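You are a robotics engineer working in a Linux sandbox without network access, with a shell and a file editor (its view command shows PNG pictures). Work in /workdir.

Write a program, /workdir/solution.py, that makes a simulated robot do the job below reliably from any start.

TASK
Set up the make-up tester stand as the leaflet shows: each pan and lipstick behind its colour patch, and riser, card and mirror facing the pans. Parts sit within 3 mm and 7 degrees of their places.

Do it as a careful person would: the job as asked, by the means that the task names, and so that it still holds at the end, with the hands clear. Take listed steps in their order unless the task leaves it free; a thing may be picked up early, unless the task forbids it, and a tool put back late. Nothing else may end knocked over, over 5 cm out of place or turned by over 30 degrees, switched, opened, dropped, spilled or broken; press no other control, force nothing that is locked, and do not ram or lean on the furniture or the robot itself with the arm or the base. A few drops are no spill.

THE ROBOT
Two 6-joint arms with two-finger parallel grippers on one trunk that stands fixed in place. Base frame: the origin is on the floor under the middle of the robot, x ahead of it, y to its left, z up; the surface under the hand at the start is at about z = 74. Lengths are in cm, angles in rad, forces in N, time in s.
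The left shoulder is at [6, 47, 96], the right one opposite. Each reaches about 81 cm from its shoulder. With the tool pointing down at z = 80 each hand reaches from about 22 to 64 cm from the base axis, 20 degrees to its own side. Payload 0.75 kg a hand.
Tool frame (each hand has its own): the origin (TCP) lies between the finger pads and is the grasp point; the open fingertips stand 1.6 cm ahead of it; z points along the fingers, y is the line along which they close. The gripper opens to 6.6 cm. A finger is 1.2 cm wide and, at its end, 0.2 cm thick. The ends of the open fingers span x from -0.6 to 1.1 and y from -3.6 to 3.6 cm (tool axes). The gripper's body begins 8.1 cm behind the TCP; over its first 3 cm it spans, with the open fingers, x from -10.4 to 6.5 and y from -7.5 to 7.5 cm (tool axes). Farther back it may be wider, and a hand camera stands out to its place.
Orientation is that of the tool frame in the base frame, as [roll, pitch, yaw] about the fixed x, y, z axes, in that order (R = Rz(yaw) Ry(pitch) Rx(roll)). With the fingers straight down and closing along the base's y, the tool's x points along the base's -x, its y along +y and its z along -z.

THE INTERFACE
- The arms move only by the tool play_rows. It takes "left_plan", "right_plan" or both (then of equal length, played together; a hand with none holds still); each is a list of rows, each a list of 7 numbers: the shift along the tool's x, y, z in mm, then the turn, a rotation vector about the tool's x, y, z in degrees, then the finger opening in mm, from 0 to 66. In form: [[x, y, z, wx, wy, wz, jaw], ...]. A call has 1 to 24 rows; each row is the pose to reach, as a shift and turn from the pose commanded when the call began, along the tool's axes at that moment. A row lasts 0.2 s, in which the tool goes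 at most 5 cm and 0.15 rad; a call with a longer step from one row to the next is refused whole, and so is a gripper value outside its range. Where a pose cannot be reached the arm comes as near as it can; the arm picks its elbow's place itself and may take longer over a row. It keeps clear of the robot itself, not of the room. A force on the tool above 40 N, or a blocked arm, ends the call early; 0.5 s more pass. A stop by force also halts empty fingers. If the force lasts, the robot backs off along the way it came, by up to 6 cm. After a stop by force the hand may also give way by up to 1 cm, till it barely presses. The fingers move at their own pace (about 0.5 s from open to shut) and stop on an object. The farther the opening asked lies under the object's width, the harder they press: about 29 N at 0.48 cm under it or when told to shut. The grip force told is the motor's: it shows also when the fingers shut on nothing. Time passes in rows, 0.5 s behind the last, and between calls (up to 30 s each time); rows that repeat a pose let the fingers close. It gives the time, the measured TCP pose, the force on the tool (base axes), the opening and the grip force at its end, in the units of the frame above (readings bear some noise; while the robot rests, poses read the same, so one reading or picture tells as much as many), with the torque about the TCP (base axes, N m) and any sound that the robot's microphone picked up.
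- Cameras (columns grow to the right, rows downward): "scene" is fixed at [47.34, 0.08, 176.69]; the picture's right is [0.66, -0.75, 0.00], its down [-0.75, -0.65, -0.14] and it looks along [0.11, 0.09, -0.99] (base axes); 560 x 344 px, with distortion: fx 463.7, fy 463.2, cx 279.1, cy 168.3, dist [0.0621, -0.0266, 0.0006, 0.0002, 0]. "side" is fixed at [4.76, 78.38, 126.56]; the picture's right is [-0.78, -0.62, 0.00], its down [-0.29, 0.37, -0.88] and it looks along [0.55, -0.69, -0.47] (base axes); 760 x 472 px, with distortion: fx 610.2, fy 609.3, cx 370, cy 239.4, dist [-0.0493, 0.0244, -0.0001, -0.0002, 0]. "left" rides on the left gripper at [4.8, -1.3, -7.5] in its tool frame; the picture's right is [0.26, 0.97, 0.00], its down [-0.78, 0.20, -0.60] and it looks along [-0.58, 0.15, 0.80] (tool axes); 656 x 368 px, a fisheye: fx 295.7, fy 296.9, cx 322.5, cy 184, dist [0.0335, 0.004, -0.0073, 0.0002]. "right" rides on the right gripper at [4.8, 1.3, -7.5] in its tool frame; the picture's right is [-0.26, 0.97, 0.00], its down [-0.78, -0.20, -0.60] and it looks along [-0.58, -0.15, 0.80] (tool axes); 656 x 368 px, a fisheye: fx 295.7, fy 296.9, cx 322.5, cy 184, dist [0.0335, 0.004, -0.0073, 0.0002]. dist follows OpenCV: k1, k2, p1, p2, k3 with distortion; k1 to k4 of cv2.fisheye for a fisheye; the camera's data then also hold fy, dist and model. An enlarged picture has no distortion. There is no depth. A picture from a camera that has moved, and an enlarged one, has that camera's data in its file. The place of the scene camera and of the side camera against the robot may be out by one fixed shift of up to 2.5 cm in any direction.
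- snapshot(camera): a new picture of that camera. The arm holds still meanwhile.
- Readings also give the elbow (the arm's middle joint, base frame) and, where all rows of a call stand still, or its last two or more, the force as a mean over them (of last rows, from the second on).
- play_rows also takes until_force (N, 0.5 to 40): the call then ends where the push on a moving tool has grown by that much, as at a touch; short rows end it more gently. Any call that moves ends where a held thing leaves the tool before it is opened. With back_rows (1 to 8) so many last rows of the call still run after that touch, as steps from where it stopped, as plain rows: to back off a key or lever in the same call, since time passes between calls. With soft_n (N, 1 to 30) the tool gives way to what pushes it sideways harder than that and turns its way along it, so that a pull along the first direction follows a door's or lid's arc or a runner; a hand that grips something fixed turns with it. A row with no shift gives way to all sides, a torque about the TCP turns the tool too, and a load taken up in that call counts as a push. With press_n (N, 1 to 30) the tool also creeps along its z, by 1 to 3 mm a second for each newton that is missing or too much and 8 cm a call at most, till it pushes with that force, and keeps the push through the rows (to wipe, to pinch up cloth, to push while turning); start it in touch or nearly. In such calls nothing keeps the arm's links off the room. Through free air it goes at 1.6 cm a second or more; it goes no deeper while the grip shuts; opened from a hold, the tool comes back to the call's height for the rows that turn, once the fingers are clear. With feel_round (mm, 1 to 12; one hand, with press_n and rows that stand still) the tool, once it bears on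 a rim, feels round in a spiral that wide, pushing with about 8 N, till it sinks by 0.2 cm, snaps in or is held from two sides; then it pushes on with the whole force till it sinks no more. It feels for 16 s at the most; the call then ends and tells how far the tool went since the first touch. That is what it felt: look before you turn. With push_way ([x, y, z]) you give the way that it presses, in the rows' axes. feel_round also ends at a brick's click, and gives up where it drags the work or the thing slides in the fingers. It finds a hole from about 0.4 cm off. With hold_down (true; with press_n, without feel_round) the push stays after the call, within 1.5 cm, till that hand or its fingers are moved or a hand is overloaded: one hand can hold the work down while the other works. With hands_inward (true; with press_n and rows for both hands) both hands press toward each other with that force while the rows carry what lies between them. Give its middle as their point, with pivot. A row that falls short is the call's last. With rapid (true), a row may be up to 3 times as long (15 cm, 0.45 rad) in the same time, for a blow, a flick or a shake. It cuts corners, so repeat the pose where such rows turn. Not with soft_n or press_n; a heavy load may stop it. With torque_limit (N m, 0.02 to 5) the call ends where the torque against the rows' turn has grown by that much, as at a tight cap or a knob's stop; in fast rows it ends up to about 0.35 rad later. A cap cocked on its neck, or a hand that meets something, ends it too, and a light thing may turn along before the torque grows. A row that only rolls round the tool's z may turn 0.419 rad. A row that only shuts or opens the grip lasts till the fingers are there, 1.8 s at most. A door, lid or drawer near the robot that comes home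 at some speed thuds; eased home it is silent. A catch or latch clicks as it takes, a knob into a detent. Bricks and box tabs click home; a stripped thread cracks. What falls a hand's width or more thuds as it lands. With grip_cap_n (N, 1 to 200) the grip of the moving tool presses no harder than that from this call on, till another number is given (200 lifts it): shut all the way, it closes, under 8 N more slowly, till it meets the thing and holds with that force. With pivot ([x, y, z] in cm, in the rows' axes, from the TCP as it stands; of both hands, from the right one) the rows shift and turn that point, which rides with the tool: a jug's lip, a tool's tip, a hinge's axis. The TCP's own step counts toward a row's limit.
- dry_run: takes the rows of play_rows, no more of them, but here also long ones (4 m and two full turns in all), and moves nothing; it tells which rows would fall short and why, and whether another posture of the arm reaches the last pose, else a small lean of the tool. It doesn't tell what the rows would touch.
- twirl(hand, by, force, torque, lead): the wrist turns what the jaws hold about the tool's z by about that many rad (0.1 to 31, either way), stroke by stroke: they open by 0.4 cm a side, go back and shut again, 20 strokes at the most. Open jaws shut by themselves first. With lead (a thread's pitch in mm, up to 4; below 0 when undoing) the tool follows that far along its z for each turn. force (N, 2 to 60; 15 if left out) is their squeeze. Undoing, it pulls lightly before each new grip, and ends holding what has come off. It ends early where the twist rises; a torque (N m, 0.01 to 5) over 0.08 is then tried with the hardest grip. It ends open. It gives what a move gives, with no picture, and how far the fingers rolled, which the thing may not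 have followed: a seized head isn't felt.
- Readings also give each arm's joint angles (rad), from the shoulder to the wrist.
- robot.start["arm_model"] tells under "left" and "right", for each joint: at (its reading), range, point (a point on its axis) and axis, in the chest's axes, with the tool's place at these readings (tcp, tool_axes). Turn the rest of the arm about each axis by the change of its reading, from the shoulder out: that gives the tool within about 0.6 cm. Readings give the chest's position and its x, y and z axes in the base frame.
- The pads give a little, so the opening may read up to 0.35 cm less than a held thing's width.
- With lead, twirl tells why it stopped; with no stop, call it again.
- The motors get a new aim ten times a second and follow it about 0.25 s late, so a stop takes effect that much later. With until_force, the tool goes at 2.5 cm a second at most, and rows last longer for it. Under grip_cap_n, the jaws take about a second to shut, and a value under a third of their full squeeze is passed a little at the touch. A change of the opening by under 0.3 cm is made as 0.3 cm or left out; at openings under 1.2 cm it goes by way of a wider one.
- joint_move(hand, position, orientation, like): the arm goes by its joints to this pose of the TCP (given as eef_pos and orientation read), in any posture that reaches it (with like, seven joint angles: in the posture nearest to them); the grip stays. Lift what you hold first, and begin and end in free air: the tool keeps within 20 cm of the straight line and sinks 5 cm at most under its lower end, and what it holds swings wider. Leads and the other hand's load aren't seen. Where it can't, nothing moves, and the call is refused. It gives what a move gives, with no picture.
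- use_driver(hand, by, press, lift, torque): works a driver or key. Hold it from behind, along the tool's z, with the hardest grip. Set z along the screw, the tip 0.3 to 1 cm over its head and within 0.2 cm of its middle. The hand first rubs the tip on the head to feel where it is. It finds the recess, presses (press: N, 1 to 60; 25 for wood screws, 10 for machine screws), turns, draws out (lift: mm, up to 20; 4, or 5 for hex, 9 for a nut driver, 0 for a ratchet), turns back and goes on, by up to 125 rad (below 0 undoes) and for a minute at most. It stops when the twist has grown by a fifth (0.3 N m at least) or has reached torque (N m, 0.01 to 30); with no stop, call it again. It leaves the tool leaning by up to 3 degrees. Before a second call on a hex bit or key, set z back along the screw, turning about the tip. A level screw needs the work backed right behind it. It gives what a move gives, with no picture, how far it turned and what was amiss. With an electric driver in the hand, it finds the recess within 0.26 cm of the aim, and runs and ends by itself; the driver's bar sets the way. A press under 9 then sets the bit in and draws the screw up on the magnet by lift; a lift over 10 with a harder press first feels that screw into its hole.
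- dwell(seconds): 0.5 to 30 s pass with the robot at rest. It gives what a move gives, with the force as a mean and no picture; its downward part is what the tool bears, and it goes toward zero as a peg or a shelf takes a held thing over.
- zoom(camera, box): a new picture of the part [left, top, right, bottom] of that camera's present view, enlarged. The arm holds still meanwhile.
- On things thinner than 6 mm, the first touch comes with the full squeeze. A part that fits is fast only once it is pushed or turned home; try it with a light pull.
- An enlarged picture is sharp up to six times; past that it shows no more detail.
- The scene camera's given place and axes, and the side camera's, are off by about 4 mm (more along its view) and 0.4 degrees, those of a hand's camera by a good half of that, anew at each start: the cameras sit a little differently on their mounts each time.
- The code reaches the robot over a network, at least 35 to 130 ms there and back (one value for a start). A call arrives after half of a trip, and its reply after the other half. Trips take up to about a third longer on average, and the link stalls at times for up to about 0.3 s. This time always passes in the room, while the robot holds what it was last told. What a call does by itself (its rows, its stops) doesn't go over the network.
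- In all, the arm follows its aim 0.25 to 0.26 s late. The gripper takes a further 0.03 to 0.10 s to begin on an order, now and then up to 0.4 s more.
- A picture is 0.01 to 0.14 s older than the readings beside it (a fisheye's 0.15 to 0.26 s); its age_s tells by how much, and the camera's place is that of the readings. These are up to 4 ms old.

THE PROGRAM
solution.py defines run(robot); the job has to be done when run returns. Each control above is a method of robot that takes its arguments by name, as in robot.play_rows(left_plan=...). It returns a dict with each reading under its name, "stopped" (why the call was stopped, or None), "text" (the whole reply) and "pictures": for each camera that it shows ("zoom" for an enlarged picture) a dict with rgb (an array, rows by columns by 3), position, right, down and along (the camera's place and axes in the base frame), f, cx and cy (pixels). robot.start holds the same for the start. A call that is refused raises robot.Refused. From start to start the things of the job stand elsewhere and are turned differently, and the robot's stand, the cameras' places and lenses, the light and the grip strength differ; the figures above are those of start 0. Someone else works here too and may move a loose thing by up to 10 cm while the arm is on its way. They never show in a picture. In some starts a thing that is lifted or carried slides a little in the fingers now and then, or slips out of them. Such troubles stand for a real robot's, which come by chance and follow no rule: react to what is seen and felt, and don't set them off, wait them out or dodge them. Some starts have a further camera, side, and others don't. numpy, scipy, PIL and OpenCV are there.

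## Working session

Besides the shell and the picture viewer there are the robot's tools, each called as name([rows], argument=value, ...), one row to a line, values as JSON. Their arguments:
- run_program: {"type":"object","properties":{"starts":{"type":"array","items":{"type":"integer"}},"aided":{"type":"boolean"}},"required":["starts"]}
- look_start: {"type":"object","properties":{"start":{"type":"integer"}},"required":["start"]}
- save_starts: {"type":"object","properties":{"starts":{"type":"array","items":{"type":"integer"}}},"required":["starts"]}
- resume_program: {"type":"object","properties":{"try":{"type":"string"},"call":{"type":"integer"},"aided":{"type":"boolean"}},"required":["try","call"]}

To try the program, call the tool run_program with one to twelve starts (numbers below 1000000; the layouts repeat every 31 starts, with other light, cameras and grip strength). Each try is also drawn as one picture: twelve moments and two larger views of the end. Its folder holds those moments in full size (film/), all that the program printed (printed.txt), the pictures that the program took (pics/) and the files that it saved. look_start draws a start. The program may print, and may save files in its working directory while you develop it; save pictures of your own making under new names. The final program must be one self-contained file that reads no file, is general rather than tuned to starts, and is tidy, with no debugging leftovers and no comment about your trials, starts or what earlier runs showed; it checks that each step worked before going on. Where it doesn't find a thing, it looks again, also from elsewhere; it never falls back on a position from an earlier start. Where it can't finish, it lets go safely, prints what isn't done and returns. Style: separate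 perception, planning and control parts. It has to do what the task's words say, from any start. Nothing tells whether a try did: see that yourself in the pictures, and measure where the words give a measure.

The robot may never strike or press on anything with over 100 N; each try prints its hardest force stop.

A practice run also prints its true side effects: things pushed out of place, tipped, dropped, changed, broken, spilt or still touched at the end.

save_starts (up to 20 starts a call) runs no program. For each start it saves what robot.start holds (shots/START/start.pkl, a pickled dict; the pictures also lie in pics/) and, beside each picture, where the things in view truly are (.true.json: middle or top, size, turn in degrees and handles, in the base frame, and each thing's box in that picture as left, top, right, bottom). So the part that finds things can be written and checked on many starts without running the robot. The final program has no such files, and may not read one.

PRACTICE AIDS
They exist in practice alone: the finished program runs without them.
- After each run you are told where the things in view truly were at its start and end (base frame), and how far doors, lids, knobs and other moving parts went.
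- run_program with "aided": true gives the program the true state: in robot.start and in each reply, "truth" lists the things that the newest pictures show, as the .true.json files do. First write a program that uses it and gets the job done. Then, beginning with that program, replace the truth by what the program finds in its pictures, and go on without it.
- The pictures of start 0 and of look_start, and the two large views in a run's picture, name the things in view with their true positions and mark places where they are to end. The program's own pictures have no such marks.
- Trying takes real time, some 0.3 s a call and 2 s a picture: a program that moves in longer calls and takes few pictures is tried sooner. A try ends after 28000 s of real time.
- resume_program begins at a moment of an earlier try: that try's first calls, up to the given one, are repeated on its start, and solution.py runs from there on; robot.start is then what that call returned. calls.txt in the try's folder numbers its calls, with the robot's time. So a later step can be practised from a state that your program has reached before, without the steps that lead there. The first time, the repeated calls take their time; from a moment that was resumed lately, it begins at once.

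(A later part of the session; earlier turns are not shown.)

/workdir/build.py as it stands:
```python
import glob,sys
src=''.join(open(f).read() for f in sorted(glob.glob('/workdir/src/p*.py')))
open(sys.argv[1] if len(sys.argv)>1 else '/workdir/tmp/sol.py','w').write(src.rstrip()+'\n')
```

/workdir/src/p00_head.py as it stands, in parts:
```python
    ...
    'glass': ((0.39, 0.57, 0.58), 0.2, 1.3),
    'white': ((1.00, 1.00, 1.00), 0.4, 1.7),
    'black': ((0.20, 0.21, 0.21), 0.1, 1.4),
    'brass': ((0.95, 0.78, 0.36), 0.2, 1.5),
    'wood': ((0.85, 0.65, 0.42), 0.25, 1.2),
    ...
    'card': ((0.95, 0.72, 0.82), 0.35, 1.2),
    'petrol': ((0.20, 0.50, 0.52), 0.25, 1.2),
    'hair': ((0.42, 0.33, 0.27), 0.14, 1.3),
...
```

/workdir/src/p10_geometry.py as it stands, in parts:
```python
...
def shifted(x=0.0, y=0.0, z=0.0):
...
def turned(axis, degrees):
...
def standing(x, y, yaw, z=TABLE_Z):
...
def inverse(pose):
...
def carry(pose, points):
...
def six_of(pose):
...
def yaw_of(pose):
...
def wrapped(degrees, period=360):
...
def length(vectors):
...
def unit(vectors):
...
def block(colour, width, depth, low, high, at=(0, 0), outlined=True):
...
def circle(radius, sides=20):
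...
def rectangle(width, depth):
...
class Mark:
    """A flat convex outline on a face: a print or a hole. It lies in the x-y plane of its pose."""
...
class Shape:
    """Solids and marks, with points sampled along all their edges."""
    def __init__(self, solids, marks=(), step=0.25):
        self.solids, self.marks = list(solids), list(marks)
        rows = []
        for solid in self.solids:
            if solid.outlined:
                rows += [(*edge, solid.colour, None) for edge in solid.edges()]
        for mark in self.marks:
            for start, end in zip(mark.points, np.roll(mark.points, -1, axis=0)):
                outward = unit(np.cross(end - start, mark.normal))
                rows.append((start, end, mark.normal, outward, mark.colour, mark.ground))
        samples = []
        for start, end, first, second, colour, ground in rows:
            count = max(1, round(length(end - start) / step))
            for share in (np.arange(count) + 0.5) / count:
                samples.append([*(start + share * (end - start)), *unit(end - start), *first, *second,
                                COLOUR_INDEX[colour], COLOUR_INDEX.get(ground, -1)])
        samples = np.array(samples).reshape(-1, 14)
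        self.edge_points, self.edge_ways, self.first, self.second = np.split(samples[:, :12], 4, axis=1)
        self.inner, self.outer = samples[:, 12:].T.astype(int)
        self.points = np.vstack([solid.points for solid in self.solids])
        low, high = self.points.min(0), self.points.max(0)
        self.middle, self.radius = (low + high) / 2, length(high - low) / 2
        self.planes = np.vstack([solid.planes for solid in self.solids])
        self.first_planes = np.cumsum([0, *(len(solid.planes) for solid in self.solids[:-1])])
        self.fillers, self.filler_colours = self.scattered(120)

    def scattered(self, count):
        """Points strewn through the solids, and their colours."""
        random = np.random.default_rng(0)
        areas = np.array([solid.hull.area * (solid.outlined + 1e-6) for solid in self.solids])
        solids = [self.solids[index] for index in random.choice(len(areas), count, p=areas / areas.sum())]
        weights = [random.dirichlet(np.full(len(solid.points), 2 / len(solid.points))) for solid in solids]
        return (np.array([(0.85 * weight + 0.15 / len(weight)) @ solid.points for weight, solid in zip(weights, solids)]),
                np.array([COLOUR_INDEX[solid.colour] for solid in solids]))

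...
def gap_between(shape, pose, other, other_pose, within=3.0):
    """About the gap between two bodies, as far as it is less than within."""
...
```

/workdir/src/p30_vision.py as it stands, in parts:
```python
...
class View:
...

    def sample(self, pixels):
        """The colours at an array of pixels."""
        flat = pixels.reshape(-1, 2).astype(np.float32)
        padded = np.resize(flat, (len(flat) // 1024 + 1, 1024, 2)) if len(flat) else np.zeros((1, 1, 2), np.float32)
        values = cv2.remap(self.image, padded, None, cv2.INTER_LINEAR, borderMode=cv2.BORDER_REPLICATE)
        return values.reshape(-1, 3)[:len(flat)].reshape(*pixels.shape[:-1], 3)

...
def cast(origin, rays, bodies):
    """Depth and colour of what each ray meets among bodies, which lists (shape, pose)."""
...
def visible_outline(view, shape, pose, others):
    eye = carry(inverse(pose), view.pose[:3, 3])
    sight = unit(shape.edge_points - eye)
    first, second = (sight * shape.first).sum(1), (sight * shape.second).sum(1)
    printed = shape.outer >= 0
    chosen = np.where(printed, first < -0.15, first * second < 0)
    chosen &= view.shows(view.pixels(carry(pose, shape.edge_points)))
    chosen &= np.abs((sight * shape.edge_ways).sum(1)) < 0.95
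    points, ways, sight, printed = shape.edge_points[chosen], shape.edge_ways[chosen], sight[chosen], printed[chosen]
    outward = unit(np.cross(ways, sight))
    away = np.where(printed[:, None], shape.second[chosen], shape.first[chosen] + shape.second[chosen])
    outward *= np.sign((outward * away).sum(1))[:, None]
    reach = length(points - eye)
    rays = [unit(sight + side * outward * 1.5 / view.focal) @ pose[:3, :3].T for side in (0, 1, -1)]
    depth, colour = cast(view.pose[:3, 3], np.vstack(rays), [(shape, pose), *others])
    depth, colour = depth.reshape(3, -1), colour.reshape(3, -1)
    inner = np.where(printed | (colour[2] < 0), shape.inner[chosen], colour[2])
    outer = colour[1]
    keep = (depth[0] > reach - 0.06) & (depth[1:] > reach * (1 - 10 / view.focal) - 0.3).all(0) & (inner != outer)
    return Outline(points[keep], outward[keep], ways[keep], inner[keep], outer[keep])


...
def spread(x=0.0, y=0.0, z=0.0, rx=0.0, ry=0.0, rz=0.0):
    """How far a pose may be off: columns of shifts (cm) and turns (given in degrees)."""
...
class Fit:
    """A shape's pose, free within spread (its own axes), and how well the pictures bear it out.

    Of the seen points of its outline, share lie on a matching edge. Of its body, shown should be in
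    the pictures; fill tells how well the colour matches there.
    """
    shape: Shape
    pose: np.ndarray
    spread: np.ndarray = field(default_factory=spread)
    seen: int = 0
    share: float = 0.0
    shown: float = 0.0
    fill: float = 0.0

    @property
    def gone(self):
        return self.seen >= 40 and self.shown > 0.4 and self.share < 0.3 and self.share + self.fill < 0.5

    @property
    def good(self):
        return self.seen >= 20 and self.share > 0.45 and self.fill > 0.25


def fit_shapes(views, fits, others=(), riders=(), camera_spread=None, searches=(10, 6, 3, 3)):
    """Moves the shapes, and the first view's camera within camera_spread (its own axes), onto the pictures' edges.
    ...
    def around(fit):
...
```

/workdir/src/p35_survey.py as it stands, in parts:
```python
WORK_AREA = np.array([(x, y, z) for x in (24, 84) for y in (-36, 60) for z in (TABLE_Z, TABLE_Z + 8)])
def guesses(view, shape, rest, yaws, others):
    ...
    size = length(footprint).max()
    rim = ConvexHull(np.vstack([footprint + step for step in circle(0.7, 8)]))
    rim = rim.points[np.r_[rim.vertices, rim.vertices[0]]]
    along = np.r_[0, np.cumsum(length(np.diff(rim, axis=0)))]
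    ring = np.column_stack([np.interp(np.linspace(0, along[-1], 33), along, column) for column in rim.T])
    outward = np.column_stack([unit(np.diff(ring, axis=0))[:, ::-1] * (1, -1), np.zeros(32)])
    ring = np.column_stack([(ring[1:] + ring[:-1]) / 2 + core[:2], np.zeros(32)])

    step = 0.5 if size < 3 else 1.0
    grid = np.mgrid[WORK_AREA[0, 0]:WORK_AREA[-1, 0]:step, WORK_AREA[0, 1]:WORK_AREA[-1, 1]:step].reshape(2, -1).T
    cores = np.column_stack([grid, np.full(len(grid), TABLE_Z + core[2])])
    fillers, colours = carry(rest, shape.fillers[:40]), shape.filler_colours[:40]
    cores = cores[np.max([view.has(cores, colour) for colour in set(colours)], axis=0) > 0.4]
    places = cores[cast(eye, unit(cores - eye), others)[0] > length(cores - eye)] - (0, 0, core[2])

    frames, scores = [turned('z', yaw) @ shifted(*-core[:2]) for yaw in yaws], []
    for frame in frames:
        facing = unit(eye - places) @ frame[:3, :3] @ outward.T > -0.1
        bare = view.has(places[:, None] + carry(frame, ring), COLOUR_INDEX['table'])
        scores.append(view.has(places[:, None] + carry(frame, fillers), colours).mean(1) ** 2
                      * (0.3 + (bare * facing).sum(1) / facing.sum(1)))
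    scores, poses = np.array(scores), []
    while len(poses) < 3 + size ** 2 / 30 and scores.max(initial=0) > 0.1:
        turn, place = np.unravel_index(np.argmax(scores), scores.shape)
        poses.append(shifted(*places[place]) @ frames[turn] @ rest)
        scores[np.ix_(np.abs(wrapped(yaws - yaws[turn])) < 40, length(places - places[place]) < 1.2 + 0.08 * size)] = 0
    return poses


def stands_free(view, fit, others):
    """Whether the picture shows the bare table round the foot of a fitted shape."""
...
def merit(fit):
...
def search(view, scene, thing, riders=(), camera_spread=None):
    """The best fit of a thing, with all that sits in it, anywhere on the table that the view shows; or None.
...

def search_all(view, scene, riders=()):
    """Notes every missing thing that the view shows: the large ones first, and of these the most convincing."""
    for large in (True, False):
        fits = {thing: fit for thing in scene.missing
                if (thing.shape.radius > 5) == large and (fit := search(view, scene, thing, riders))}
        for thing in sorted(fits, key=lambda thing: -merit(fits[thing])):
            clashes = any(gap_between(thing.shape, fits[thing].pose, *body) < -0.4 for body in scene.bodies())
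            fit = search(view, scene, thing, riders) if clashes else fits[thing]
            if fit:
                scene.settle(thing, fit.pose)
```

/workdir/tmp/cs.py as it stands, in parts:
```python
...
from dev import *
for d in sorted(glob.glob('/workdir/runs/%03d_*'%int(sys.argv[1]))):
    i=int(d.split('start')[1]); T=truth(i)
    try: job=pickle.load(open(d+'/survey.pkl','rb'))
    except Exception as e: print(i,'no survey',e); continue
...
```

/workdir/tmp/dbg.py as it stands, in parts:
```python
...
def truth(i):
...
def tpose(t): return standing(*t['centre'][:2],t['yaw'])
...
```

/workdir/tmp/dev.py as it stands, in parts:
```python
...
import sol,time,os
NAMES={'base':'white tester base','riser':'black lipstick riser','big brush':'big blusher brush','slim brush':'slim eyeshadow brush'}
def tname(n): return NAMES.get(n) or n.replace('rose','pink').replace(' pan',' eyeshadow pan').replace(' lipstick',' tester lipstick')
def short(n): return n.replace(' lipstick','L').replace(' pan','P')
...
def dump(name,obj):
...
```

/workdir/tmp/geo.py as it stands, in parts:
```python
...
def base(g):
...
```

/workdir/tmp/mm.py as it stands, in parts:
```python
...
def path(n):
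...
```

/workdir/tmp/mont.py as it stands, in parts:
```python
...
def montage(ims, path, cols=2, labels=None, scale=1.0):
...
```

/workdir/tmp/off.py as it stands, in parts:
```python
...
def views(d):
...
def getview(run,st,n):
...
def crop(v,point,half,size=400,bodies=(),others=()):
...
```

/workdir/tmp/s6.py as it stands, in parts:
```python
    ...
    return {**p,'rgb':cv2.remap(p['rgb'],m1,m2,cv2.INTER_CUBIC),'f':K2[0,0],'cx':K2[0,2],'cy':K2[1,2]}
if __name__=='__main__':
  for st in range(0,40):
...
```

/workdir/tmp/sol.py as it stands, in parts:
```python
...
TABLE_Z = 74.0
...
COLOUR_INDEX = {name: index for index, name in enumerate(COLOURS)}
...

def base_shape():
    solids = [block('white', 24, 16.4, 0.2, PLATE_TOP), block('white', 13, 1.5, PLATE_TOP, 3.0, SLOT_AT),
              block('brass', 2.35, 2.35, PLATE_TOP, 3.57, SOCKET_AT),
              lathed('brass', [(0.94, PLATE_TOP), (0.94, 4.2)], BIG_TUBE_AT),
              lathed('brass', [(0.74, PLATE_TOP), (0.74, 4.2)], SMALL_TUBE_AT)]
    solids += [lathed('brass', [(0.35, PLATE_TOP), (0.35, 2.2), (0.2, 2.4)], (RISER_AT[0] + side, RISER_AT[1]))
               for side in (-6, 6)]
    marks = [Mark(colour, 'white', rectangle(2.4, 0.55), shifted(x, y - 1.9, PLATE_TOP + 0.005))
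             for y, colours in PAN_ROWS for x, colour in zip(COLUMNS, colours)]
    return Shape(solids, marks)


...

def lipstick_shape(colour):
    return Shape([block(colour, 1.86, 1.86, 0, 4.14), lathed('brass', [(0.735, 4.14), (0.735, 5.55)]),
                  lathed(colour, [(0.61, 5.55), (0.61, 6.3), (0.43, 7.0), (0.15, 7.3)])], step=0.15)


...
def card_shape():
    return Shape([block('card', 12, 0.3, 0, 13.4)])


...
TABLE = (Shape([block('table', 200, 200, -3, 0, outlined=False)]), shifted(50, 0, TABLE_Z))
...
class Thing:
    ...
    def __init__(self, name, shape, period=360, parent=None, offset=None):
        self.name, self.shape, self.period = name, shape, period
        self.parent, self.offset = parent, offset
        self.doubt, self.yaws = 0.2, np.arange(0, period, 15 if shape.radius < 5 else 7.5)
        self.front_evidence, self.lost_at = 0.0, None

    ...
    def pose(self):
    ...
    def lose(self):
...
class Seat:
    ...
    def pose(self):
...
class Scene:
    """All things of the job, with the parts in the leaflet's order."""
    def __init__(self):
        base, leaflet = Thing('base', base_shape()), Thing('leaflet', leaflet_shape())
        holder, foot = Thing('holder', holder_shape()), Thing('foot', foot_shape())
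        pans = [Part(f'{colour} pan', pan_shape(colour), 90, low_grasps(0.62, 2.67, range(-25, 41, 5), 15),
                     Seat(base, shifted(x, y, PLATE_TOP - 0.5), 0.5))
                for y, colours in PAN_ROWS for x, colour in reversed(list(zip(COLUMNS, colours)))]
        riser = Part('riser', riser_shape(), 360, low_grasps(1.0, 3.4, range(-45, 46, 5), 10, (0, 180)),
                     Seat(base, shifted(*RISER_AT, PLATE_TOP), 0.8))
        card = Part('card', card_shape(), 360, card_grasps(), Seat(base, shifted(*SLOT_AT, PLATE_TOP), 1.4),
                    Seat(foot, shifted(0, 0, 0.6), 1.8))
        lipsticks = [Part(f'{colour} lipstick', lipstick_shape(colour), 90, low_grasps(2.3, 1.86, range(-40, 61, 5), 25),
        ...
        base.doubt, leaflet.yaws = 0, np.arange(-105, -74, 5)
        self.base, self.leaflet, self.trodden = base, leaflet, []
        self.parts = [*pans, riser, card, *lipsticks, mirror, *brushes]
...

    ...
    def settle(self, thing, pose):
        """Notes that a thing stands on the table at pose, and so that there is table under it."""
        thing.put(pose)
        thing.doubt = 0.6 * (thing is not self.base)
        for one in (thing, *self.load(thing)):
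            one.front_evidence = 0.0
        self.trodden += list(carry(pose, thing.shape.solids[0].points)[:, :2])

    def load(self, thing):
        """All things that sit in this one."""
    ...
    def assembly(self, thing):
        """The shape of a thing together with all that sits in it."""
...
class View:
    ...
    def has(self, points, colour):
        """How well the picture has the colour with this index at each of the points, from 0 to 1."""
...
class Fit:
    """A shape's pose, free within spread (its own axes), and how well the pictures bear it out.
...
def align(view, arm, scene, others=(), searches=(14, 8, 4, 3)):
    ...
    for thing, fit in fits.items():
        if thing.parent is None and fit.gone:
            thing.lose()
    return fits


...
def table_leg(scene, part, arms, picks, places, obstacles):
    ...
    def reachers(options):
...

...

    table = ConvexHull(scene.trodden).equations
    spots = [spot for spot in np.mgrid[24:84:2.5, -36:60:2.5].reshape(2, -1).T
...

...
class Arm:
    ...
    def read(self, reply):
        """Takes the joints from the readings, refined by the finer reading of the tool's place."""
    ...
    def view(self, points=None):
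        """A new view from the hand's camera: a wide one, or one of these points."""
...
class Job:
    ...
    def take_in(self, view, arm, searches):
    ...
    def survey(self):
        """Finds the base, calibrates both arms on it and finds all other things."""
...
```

View /workdir/tmp/m.png

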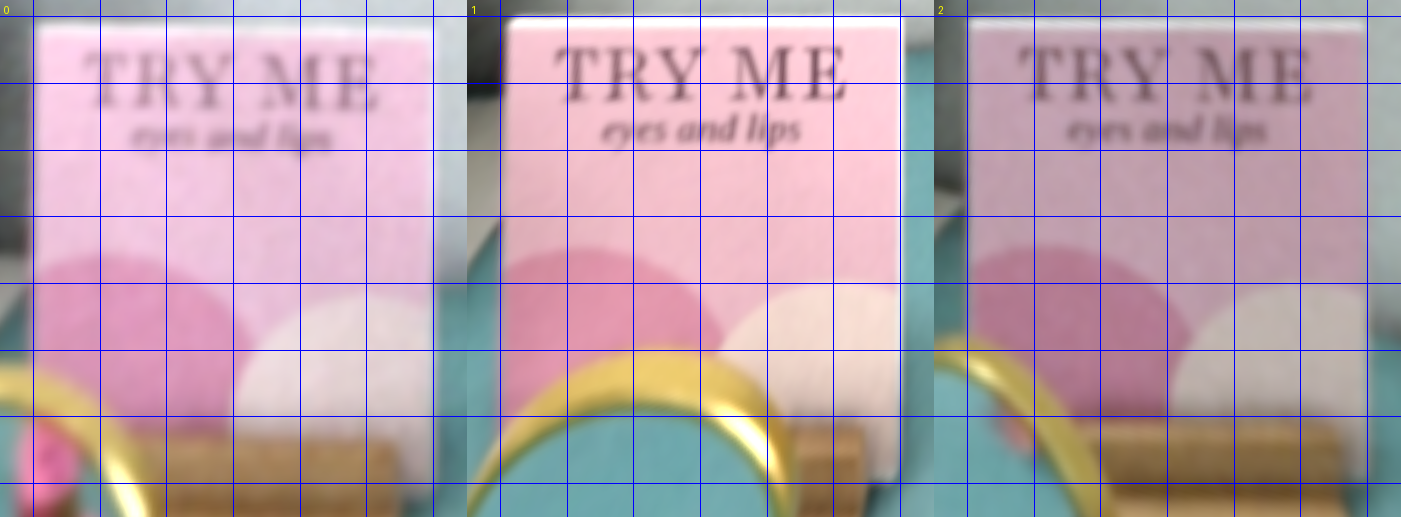

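```bash
cd /workdir; cat > tmp/ed.py <<'E'
def sub(f,a,b,n=1):
    f=f if '/' in f else __import__('glob').glob(f'/workdir/src/{f}*.py')[0]
    s=open(f).read(); assert s.count(a)>=1,(f,a); open(f,'w').write(s.replace(a,b) if n==0 else s.replace(a,b,n))
E
python3 - <<'E'
import sys; sys.path.insert(0,'/workdir/tmp')
from ed import *
sub('p00',"    'white': ((1.00, 1.00, 1.00), 0.4, 1.7),\n","    'white': ((1.00, 1.00, 1.00), 0.5, 1.7),\n    'shade': ((0.55, 0.58, 0.58), 0.4, 1.35),\n")
sub('p00',"(0.95, 0.78, 0.36)","(0.90, 0.78, 0.37)")
sub('p00',"    'petrol'","    'blush': ((0.88, 0.56, 0.69), 0.35, 1.2),\n    'cream': ((0.92, 0.84, 0.81), 0.35, 1.2),\n    'petrol'")
sub('p20',"""    solids = [block('white', 24, 16.4, 0.2, PLATE_TOP), block('white', 13, 1.5, PLATE_TOP, 3.0, SLOT_AT),
""","""    solids = [*white_block(24, 16.4, 0, PLATE_TOP), *white_block(13, 1.5, PLATE_TOP, 3.0, SLOT_AT),
""")
sub('p20',"def base_shape():",'''def white_block(width, depth, low, high, at=(0, 0)):
    """Only the top of a white block stands out; its sides fade into their shadow."""
    return block('white', width, depth, high - 0.02, high, at), block('shade', width, depth, low, high - 0.02, at, False)


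def base_shape():''')
sub('p20',"""    return Shape([block('card', 12, 0.3, 0, 13.4)])""","""    corners = rectangle(12, 13.4) + (0, 6.7)
    prints = [('card', corners)]
    for colour, radius, middle in (('blush', 4.8, (-3.7, 2.05)), ('cream', 4.0, (4.0, 1.85))):
        blob = np.clip(circle(radius, 40) + middle, corners[0], corners[2])
        prints.append((colour, blob[ConvexHull(blob).vertices]))
    return Shape([block('white', 12, 0.3, 0, 13.4)],
                 [Mark(colour, 'white', outline, shifted(y=-0.155) @ turned('x', 90)) for colour, outline in prints])""")
sub('p30',"np.where(printed | (colour[2] < 0), shape.inner[chosen], colour[2])","np.where(colour[2] < 0, shape.inner[chosen], colour[2])")
sub('p30',"    points, ways, sight, printed = shape.edge_points[chosen], shape.edge_ways[chosen], sight[chosen], printed[chosen]\n","    points, ways, sight, printed = shape.edge_points[chosen], shape.edge_ways[chosen], sight[chosen], printed[chosen]\n")
sub('p10',"        self.fillers, self.filler_colours = self.scattered(120)\n","        self.fillers = self.scattered(120)\n")
sub('p10','''"""Points strewn through the solids, and their colours."""''','''"""Points strewn through the solids."""''')
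sub('p10',"""        return (np.array([(0.85 * weight + 0.15 / len(weight)) @ solid.points for weight, solid in zip(weights, solids)]),
                np.array([COLOUR_INDEX[solid.colour] for solid in solids]))""","""        return np.array([(0.85 * weight + 0.15 / len(weight)) @ solid.points for weight, solid in zip(weights, solids)])""")
s=open('src/p35_survey.py').read()
a=s.index("    step = 0.5 if size < 3"); b=s.index("    scores, poses = np.array(scores), []")
s=s[:a]+'''    step = 0.5 if size < 3 else 1.0
    grid = np.mgrid[WORK_AREA[0, 0]:WORK_AREA[-1, 0]:step, WORK_AREA[0, 1]:WORK_AREA[-1, 1]:step].reshape(2, -1).T
    places = np.column_stack([grid, np.full(len(grid), TABLE_Z)])
    likely = np.zeros(len(places), bool)
    for height in {core[2], carry(rest, shape.fillers)[:, 2].mean()}:
        points = places + (0, 0, height)
        likely |= np.max([view.has(points, colour) for colour in set(shape.inner)], axis=0) > 0.4
    places = places[likely]
    if not len(places):
        return []

    frames, scores = [turned('z', yaw) @ shifted(*-core[:2]) for yaw in yaws], []
    for frame in frames:
        fillers, far_eye = carry(frame @ rest, shape.fillers[:40]), eye - np.median(places, axis=0)
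        colours = cast(far_eye, unit(fillers - far_eye), [(shape, frame @ rest)])[1]
        facing = unit(eye - places) @ frame[:3, :3] @ outward.T > -0.1
        bare = view.has(places[:, None] + carry(frame, ring), COLOUR_INDEX['table'])
        scores.append(view.has(places[:, None] + fillers, colours).mean(1) ** 2
                      * (0.3 + (bare * facing).sum(1) / facing.sum(1)))
'''+s[b:]
open('src/p35_survey.py','w').write(s)
E
sed -n 1,45p src/p35_survey.py
```

```text
WORK_AREA = np.array([(x, y, z) for x in (24, 84) for y in (-36, 60) for z in (TABLE_Z, TABLE_Z + 8)])


def guesses(view, shape, rest, yaws, others):
    """The poses on the table, in the attitude rest, at which the picture best shows the shape's colours with table around."""
    core, eye = carry(rest, shape.solids[0].points.mean(0)), view.pose[:3, 3]
    footprint = carry(rest, shape.solids[0].points)[:, :2] - core[:2]
    size = length(footprint).max()
    rim = ConvexHull(np.vstack([footprint + step for step in circle(0.7, 8)]))
    rim = rim.points[np.r_[rim.vertices, rim.vertices[0]]]
    along = np.r_[0, np.cumsum(length(np.diff(rim, axis=0)))]
    ring = np.column_stack([np.interp(np.linspace(0, along[-1], 33), along, column) for column in rim.T])
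    outward = np.column_stack([unit(np.diff(ring, axis=0))[:, ::-1] * (1, -1), np.zeros(32)])
    ring = np.column_stack([(ring[1:] + ring[:-1]) / 2 + core[:2], np.zeros(32)])

    step = 0.5 if size < 3 else 1.0
    grid = np.mgrid[WORK_AREA[0, 0]:WORK_AREA[-1, 0]:step, WORK_AREA[0, 1]:WORK_AREA[-1, 1]:step].reshape(2, -1).T
    places = np.column_stack([grid, np.full(len(grid), TABLE_Z)])
    likely = np.zeros(len(places), bool)
    for height in {core[2], carry(rest, shape.fillers)[:, 2].mean()}:
        points = places + (0, 0, height)
        likely |= np.max([view.has(points, colour) for colour in set(shape.inner)], axis=0) > 0.4
    places = places[likely]
    if not len(places):
        return []

    frames, scores = [turned('z', yaw) @ shifted(*-core[:2]) for yaw in yaws], []
    for frame in frames:
        fillers, far_eye = carry(frame @ rest, shape.fillers[:40]), eye - np.median(places, axis=0)
        colours = cast(far_eye, unit(fillers - far_eye), [(shape, frame @ rest)])[1]
        facing = unit(eye - places) @ frame[:3, :3] @ outward.T > -0.1
        bare = view.has(places[:, None] + carry(frame, ring), COLOUR_INDEX['table'])
        scores.append(view.has(places[:, None] + fillers, colours).mean(1) ** 2
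                      * (0.3 + (bare * facing).sum(1) / facing.sum(1)))
    scores, poses = np.array(scores), []
    while len(poses) < 3 + size ** 2 / 30 and scores.max(initial=0) > 0.1:
        turn, place = np.unravel_index(np.argmax(scores), scores.shape)
        poses.append(shifted(*places[place]) @ frames[turn] @ rest)
        scores[np.ix_(np.abs(wrapped(yaws - yaws[turn])) < 40, length(places - places[place]) < 1.2 + 0.08 * size)] = 0
    return poses


def stands_free(view, fit, others):
    """Whether the picture shows the bare table round the foot of a fitted shape."""
    outline = visible_outline(view, fit.shape, fit.pose, others)
```

```bash
cd /workdir; python3 - <<'E'
s=open('src/p35_survey.py').read()
a=s.index("def guesses"); b=s.index("def stands_free")
s=s[:a]+'''def ring_round(footprint, count=32):
    """Points on the table a little way round a footprint, and the outward direction at each."""
    rim = ConvexHull(np.vstack([footprint + step for step in circle(0.7, 8)]))
    rim = rim.points[np.r_[rim.vertices, rim.vertices[0]]]
    along = np.r_[0, np.cumsum(length(np.diff(rim, axis=0)))]
    ring = np.column_stack([np.interp(np.linspace(0, along[-1], count + 1), along, column) for column in (*rim.T, 0 * along)])
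    return (ring[1:] + ring[:-1]) / 2, np.cross(unit(np.diff(ring, axis=0)), (0, 0, 1))


def guesses(view, shape, rest, yaws, others):
    """The poses on the table, in the attitude rest, at which the picture best shows the shape's colours with table around."""
    rest = shifted(*-carry(rest, shape.solids[0].points.mean(0))[:2]) @ rest
    footprint, fillers, eye = carry(rest, shape.solids[0].points), carry(rest, shape.fillers[:40]), view.pose[:3, 3]
    size, (ring, outward) = length(footprint[:, :2]).max(), ring_round(footprint[:, :2])
    frames = [turned('z', yaw) for yaw in yaws]
    far_eye = -60 * view.pose[:3, :3] @ unit(np.r_[view.size / 2 - view.centre, view.focal]) + (0, 0, 30)
    colours = np.array([cast(far_eye, unit(carry(frame, fillers) - far_eye), [(shape, frame @ rest)])[1] for frame in frames])

    step = 0.5 if size < 3 else 1.0
    grid = np.mgrid[WORK_AREA[0, 0]:WORK_AREA[-1, 0]:step, WORK_AREA[0, 1]:WORK_AREA[-1, 1]:step].reshape(2, -1).T
    places = np.column_stack([grid, np.full(len(grid), TABLE_Z)])
    chief = np.flatnonzero(np.bincount(colours.ravel()) > 0.1 * colours.size)
    likely = np.zeros(len(places), bool)
    for height in (footprint[:, 2].mean(), fillers[:, 2].mean()):
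        points = places + (0, 0, height)
        coloured = np.flatnonzero(np.max([view.has(points, colour) for colour in chief], axis=0) > 0.4)
        likely[coloured] |= cast(eye, unit(points[coloured] - eye), others)[0] > length(points[coloured] - eye)
    places, scores, poses = places[likely], [], []
    for frame, expected in zip(frames, colours):
        facing = unit(eye - places) @ frame[:3, :3] @ outward.T > -0.1
        bare = view.has(places[:, None] + carry(frame, ring), COLOUR_INDEX['table'])
        scores.append(view.has(places[:, None] + carry(frame, fillers), expected).mean(1) ** 2
                      * (0.3 + (bare * facing).sum(1) / facing.sum(1)))
    scores = np.array(scores)
    while len(poses) < 3 + size ** 2 / 20 and scores.max(initial=0) > 0.1:
        turn, place = np.unravel_index(np.argmax(scores), scores.shape)
        poses.append(shifted(*places[place]) @ frames[turn] @ rest)
        scores[np.ix_(np.abs(wrapped(yaws - yaws[turn])) < 25, length(places - places[place]) < 1.2 + 0.08 * size)] = 0
    return poses


'''+s[b:]
open('src/p35_survey.py','w').write(s)
E
python3 build.py; cat > tmp/st1.py <<'E'
# per view, per thing: best fits with only base+leaflet known; label by truth
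from off import *
import multiprocessing as mp
def one(d):
    i=int(d.split('start')[1]); T=truth(i); old=pickle.load(open(d+'/survey.pkl','rb')).scene; out=[]
    off=old.base.pose@inverse(tpose(T['white tester base']))
    for k,(r,v,b) in enumerate(views(d)):
        if k>5: break
        S=Scene(); S.settle(S.base,old.base.pose); S.settle(S.leaflet,old.leaflet.pose)
        fits=[Fit(t.shape,t.pose,t.spread) for t in S.standing()]
        riders=[(s,inverse(v.pose)@p) for s,p in b]; before=v.pose
        fit_shapes([v],fits,[TABLE],riders,spread(.15,.15,.15,.3,.3,.3),(8,4,3))
        out.append((i,r['n'],'BASE',fits[0].share,fits[0].fill,fits[0].seen,fits[0].shown,length(six_of(inverse(before)@v.pose)[:3]),None,0))
        for t in S.missing:
            t0=time.time(); f=search(v,S,t,riders)
            if not f: continue
            if tname(t.name) in T: q=off@tpose(T[tname(t.name)]); e=length((q-f.pose)[:2,3])
            elif t.name=='holder': e=length((off@np.r_[T['big blusher brush']['centre'],1])[:2]-carry(f.pose,(-5.5,0,0))[:2])
            else: e=-1
            out.append((i,r['n'],t.name,f.share,f.fill,f.seen,f.shown,e,inverse(off)@f.pose,time.time()-t0))
    return out
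if __name__=='__main__':
    R=sum(mp.Pool(2).map(one,sorted(glob.glob('/workdir/runs/%03d_*'%int(sys.argv[1])))),[])
    pickle.dump(R,open('/workdir/tmp/st1.pkl','wb'))
    print('base',[(round(r[3],2),round(r[7],2)) for r in R if r[2]=='BASE'].__repr__().replace('np.float64',''))
    for kind in ('pan','lipstick','riser','holder'):
        g=[r for r in R if kind in r[2]]; ok=np.array([r[3:7] for r in g if r[7]<1.0])
        print(kind,len(ok),'share',np.percentile(ok[:,0],[0,10,50]),'fill',np.percentile(ok[:,1],[0,10,50]),'t',np.mean([r[9] for r in g]).round(2))
        for r in g:
            if r[7]>=1.0: print('   false',r[:3],np.array(r[3:8]))
    for r in R:
        if r[2]=='foot': print('foot',r[:2],np.array(r[3:7]),r[8][:2,3],round(yaw_of(r[8])))
E
time python3 tmp/st1.py 16
```

```text
base [((0.89), (0.01)), ((0.9), (0.12)), ((0.9), (0.26)), ((0.86), (0.15)), ((0.9), (0.02)), ((0.88), (0.14)), ((0.78), (0.27)), ((0.7), (0.13)), ((0.83), (0.21)), ((0.63), (0.52)), ((0.9), (0.02)), ((0.88), (0.17)), ((0.91), (0.25)), ((0.77), (0.02)), ((0.88), (0.18)), ((0.83), (0.19)), ((0.69), (0.18)), ((0.74), (0.18)), ((0.73), (0.18)), ((0.76), (0.25)), ((0.72), (0.26)), ((0.97), (0.03)), ((0.88), (0.14)), ((0.9), (0.26)), ((0.78), (0.1)), ((0.79), (0.09)), ((0.89), (0.01)), ((0.88), (0.1)), ((0.7), (0.13)), ((0.77), (0.1)), ((0.78), (0.15)), ((0.57), (0.56))]
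pan 134 share [0.52 0.74 0.94] fill [0.63 0.82 0.94] t 0.18
   false (0, 9, 'grey pan') [ 0.54  0.98 68.    1.   12.43]
   false (0, 19, 'blue pan') [  0.46   0.55 112.     1.    34.25]
   false (0, 19, 'purple pan') [  0.58   0.61 112.     1.    49.22]
   false (0, 19, 'pink pan') [  0.66   0.78 112.     1.    49.62]
   false (16, 12, 'grey pan') [ 0.82  0.99 50.    0.66 19.34]
   false (16, 18, 'pink pan') [ 0.54  0.83 63.    0.59 36.56]
   false (16, 18, 'orange pan') [  0.71   0.9  112.     1.    38.32]
   false (16, 20, 'purple pan') [  0.47   0.55 112.     1.    53.6 ]
   false (16, 20, 'pink pan') [  0.57   0.78 112.     1.    43.05]
   false (22, 9, 'grey pan') [ 0.47  0.95 88.    1.   24.47]
   false (22, 19, 'gold pan') [ 0.57  0.81 86.    1.   51.75]
   false (22, 21, 'purple pan') [  0.6    0.6  112.     1.    59.96]
   false (25, 19, 'purple pan') [  0.71   0.73 112.     1.    46.09]
   false (25, 19, 'brown pan') [ 0.64  0.97 53.    0.81 36.96]
   false (25, 21, 'brown pan') [  0.59   0.78 112.     1.    53.62]
   false (25, 21, 'gold pan') [  0.56   0.63 112.     1.    52.59]
   false (3, 19, 'purple pan') [  0.48   0.69 112.     1.    48.75]
   false (3, 19, 'orange pan') [  0.61   0.82 112.     1.    35.01]
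   false (3, 21, 'purple pan') [  0.55   0.78 112.     1.    48.72]
   false (3, 21, 'orange pan') [  0.48   0.91 112.     1.    35.3 ]
   false (30, 8, 'brown pan') [ 0.69  0.86 89.    1.   38.56]
   false (30, 18, 'purple pan') [  0.55   0.58 112.     1.    50.02]
   false (30, 18, 'pink pan') [ 0.53  0.74 62.    0.62 14.18]
   false (30, 18, 'brown pan') [ 0.53  0.9  73.    0.96 55.26]
   false (30, 18, 'orange pan') [  0.69   0.76 112.     1.    32.9 ]
   false (30, 20, 'pink pan') [  0.57   0.85 112.     1.    56.74]
lipstick 66 share [0.49 0.71 0.79] fill [0.61 0.71 0.83] t 0.27
   false (16, 12, 'orange lipstick') [ 0.49  0.6  74.    0.61 39.04]
riser 14 share [0.52 0.55 0.91] fill [0.74 0.88 0.93] t 0.48
   false (0, 13, 'riser') [  0.87   0.76 124.     0.83  59.63]
   false (22, 13, 'riser') [ 0.68  0.88 95.    0.58 56.29]
   false (3, 13, 'riser') [  0.77   0.63 111.     0.71  55.99]
   false (3, 16, 'riser') [ 0.51  0.76 92.    0.9   4.64]
   false (3, 19, 'riser') [ 0.61  0.96 33.    0.72 52.67]
   false (30, 18, 'riser') [  0.61   0.97 114.     0.9    3.69]
   false (30, 20, 'riser') [ 0.48  0.87 79.    0.66  3.2 ]
holder 12 share [0.6  0.74 0.77] fill [0.81 0.85 0.89] t 1.45
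foot (16, 23) [  0.61   0.89 526.     1.  ] [ 69.03 -17.69] -129
foot (22, 21) [  0.72   0.9  526.     1.  ] [ 69.3  -17.86] -63
foot (30, 20) [  0.63   0.94 523.     1.  ] [ 69.12 -16.42] -84
real	1m39.074s
user	3m3.453s
sys	0m0.899s
```

```bash
cd /workdir; python3 - <<'E'
import sys; sys.path.insert(0,'/workdir/tmp')
from ed import *
s=open('src/p35_survey.py').read()
a=s.index("def search_all")
s=s[:a]+'''def search_all(view, scene, riders=()):
    """Notes every missing thing that the view shows: the larger first, and among equals the most convincing."""
    for size in sorted({round(thing.shape.radius) for thing in scene.missing}, reverse=True):
        fits = {thing: fit for thing in scene.missing
                if round(thing.shape.radius) == size and (fit := search(view, scene, thing, riders))}
        for thing in sorted(fits, key=lambda thing: -merit(fits[thing])):
            clashes = any(gap_between(thing.shape, fits[thing].pose, *body) < -0.4 for body in scene.bodies())
            fit = search(view, scene, thing, riders) if clashes else fits[thing]
            if fit:
                scene.settle(thing, fit.pose)


'''
open('src/p35_survey.py','w').write(s)
sub('p35',"""        if fit.good and fit.fill > 0.5 and fit.shown > 0.55 and stands_free(view, fit, [TABLE, *hiding]) \\
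""","""        if fit.convincing and fit.shown > 0.55 and stands_free(view, fit, [TABLE, *hiding]) \\
""")
sub('p35',"""    places = np.column_stack([grid, np.full(len(grid), TABLE_Z)])
""","""    places = np.column_stack([grid, np.full(len(grid), TABLE_Z)])
    places = places[view.resolves(places, size)]
""")
sub('p30',"""    def sample(self, pixels):""",'''    def resolves(self, points, size):
        """Whether a thing of this radius at each of the points is near enough to be told from others."""
        return self.focal / length(points - self.pose[:3, 3]) > (5.4 if size < 10 else 2)

    def sample(self, pixels):''')
sub('p30',"""    @property
    def gone(self):""","""    @property
    def convincing(self):
        return self.seen >= 40 and self.share > 0.56 and self.fill > 0.55

    @property
    def gone(self):""")
sub('p38',"""        if thing.parent is None and fit.gone:
            thing.lose()
""","""        if thing.parent is None and fit.shown > 0.5 and view.resolves(fit.pose[:3, 3], thing.shape.radius):
            thing.confirmed |= fit.convincing
            if fit.gone or not thing.confirmed:
                thing.lose()
""")
sub('p30',"self.seen >= 40 and self.shown > 0.4 and self.share < 0.3","self.seen >= 40 and self.share < 0.3")
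sub('p25',"self.front_evidence, self.lost_at = 0.0, None","self.confirmed, self.front_evidence, self.lost_at = False, 0.0, None")
sub('p25',"        thing.doubt = 0.6 * (thing is not self.base)\n","        thing.doubt, thing.confirmed = 0.6 * (thing is not self.base), thing in (self.base, self.leaflet)\n")
sub('p25',"self.trodden += list(carry(pose, thing.shape.solids[0].points)[:, :2])","self.trodden[thing] = carry(pose, thing.shape.solids[0].points)[:, :2]")
sub('p25',"self.base, self.leaflet, self.trodden = base, leaflet, []","self.base, self.leaflet, self.trodden = base, leaflet, {}")
sub('p50',"ConvexHull(scene.trodden)","ConvexHull(np.vstack(list(scene.trodden.values())))")
E
python3 build.py; cat > tmp/st2.py <<'E'
# sequential offline replay of the survey's looks with a fake arm
from off import *
import multiprocessing as mp, types
class Cal:
    def __init__(s,a): s.a=a
    def spread(s): return spread(.15,.15,.15,.3,.3,.3)
    def learn(s,a,b,tool): s.a.pose=tool
class FA:
    def __init__(s,r,b):
        s.pose=r['tool']; s.mount=inverse(r['tool'])@r['cam']; s.calibration=Cal(s); s.b=[(sh,inverse(s.pose)@p) for sh,p in b]
    def bodies(s): return [(sh,s.pose@p) for sh,p in s.b]
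def errors(S,i):
    T=truth(i); off=tpose(T['white tester base'])@inverse(S.base.pose); out=[]
    for t in S.things:
        if t.pose is None:
            if t.parent is None: out.append(f'{short(t.name)}:--')
            continue
        p=off@t.pose
        if tname(t.name) in T:
            q=tpose(T[tname(t.name)]); e=length((p-q)[:2,3]); y=wrapped(yaw_of(p)-yaw_of(q),t.period)
            if e>0.5 or (abs(y)>8 and t.period>20): out.append(f'{short(t.name)}:{e:.1f}cm/{y:.0f}')
        elif t.name in('card','mirror'): out.append(f'[{t.name} {p[0,3]:.1f},{p[1,3]:.1f},{yaw_of(p):.0f} e{t.front_evidence:.1f}]')
        if t.name=='riser': out.append(f'riser e{t.front_evidence:.1f}')
    return ' '.join(out)
def one(d):
    i=int(d.split('start')[1]); old=pickle.load(open(d+'/survey.pkl','rb')).scene; out=[]
    S=Scene(); S.settle(S.base,old.base.pose); S.settle(S.leaflet,old.leaflet.pose)
    job=types.SimpleNamespace(scene=S,other=lambda a:types.SimpleNamespace(bodies=lambda:[]))
    for k,(r,v,b) in enumerate(views(d)):
        sol.Job.take_in(job,v,FA(r,b),(14,8,4,3))
        if k>=3: out.append(f"{i} {r['n']} "+errors(S,i))
        if k>=4 and not S.missing: break
    return '\n'.join(out)
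if __name__=='__main__':
    print('\n'.join(mp.Pool(2).map(one,sorted(glob.glob('/workdir/runs/%03d_*'%int(sys.argv[1]))))))
E
time python3 tmp/st2.py 16
```

```text
0 19 foot:-- pinkP:-- riser e0.0 redL:-- [mirror 57.9,-19.9,-71 e0.4]
16 18 foot:-- riser e0.6 [mirror 57.8,-20.4,-86 e0.2]
16 20 foot:-- riser e0.8 [mirror 57.6,-20.5,-85 e0.6]
16 23 foot:-- riser e1.4 [mirror 57.6,-20.5,-85 e0.6]
22 19 foot:-- greyP:-- riser e0.6 [mirror 56.3,-19.0,-103 e0.2]
22 21 greyP:-- riser e0.6 [card 69.3,-17.9,-63 e0.4] [mirror 56.2,-19.0,-103 e0.2]
25 19 foot:-- riser:0.1cm/180 riser e0.0 [mirror 51.4,-19.7,-91 e0.5]
25 21 foot:-- riser:0.1cm/180 riser e0.0 [mirror 51.4,-19.8,-90 e0.9]
25 24 foot:-- riser e0.8 [mirror 51.4,-19.8,-90 e0.9]
25 26 foot:-- riser e1.2 [mirror 51.4,-19.8,-90 e0.9]
25 29 foot:-- riser e1.2 [mirror 51.2,-19.7,-89 e1.4]
25 32 foot:-- riser e1.2 [mirror 51.2,-19.7,-89 e1.4]
25 35 riser e1.2 [card 58.7,-18.0,-97 e0.6] [mirror 51.2,-19.6,-90 e1.4]
3 19 foot:-- riser e0.7 [mirror 55.7,-18.4,-83 e0.2]
3 21 foot:-- riser e0.7 [mirror 55.4,-18.6,-83 e0.6]
30 18 foot:-- greyP:0.7cm/-1 riser e0.0 [mirror 56.0,-16.7,85 e0.0]
30 20 greyP:0.7cm/-1 riser e0.0 [card 69.1,-16.4,-85 e0.4] [mirror 55.8,-16.7,84 e0.0]
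real	0m49.313s
user	1m31.554s
sys	0m0.359s
```

```bash
cd /workdir; cat > tmp/d1.py <<'E'
from off import *
ims=[]
for st,n in ((25,21),(3,21),(16,20),(16,23)):
    old=pickle.load(open(f'/workdir/runs/016_start{st}/survey.pkl','rb')).scene
    r,v,b=getview(16,st,n); S=Scene()
    for t,o in zip(S.things,old.things):
        if t.name!='foot' and t.parent is None and o.pose is not None: S.settle(t,r['fits'][t.name][0] if t.name in r['fits'] else o.pose)
    foot=S.things[3]; sh=S.assembly(foot); hid=[*S.bodies(),*b]; best=None
    for g in guesses(v,sh,np.eye(4),foot.yaws,hid):
        f=Fit(sh,g,spread(1.5,1.5,rz=15)); fit_shapes([v],[f],[TABLE,*hid],searches=(12,7,4,3))
        print(st,g[:2,3],round(yaw_of(g)),'->',f.pose[:2,3],round(yaw_of(f.pose)),np.array([f.share,f.fill,f.seen,f.shown]),stands_free(v,f,[TABLE,*hid]))
        if best is None or merit(f)>merit(best): best=f
    ims.append(crop(v,carry(old.things[3].pose,(0,0,6)),100,size=500,bodies=[(sh,best.pose)] if best else [],others=[TABLE,*hid]))
montage(ims,'/workdir/tmp/m.png',cols=4,scale=0.8)
E
python3 tmp/d1.py
```

```text
25 [ 58. -21.] -120 -> [ 58.2  -20.31] -121 [  0.03   0.82 464.     0.93] False
25 [ 68. -35.] 172 -> [ 67.77 -35.95] 168 [  0.08   0.72 205.     1.  ] False
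25 [ 58. -19.] -112 -> [ 57.4  -18.97] -101 [  0.43   0.98 443.     0.69] True
25 [60. -7.] 30 -> [59.53 -7.06] 27 [  0.01   0.37 210.     0.77] True
25 [61. -6.] -150 -> [61.17 -6.17] -147 [ 0.04  0.68 74.    0.72] True
3 [ 81. -20.] -142 -> [ 81.17 -20.56] -136 [  0.03   0.29 361.     0.94] True
3 [68.  0.] 53 -> [69.15 -0.47] 56 [ 0.12  0.82 48.    0.66] True
3 [67. -2.] -142 -> [67.36 -2.38] -142 [ 0.03  0.8  62.    0.83] True
3 [ 83. -19.] -142 -> [ 82.86 -20.1 ] -131 [  0.04   0.31 384.     0.91] False
3 [ 70. -14.] -135 -> [ 69.43 -14.7 ] -134 [  0.18   0.79 469.     0.93] False
16 [ 75. -19.] -135 -> [ 74.89 -18.45] -142 [  0.17   0.83 463.     0.82] False
16 [ 76. -14.] -135 -> [ 75.01 -14.48] -144 [  0.33   0.81 370.     0.75] True
16 [ 77. -17.] -120 -> [ 76.11 -16.59] -118 [  0.39   0.79 473.     0.85] True
16 [ 77. -17.] -90 -> [ 76.06 -18.45] -82 [  0.35   0.73 406.     0.82] True
16 [70.  0.] 75 -> [70.79  0.56] 67 [ 0.55  0.83 40.    0.34] True
16 [49. 20.] 150 -> [48.94 19.91] 151 [  0.     0.75 101.     0.96] True
16 [49. 22.] 150 -> [49.16 22.28] 152 [  0.05   0.75 104.     0.95] True
16 [47. 21.] 135 -> [46.27 20.69] 131 [  0.08   0.62 128.     1.  ] True
16 [51. 14.] 135 -> [50.98 14.14] 134 [ 0.    0.75 67.    0.95] True
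16 [49. 15.] 135 -> [49.2  14.94] 134 [  0.08   0.73 103.     0.97] True
```

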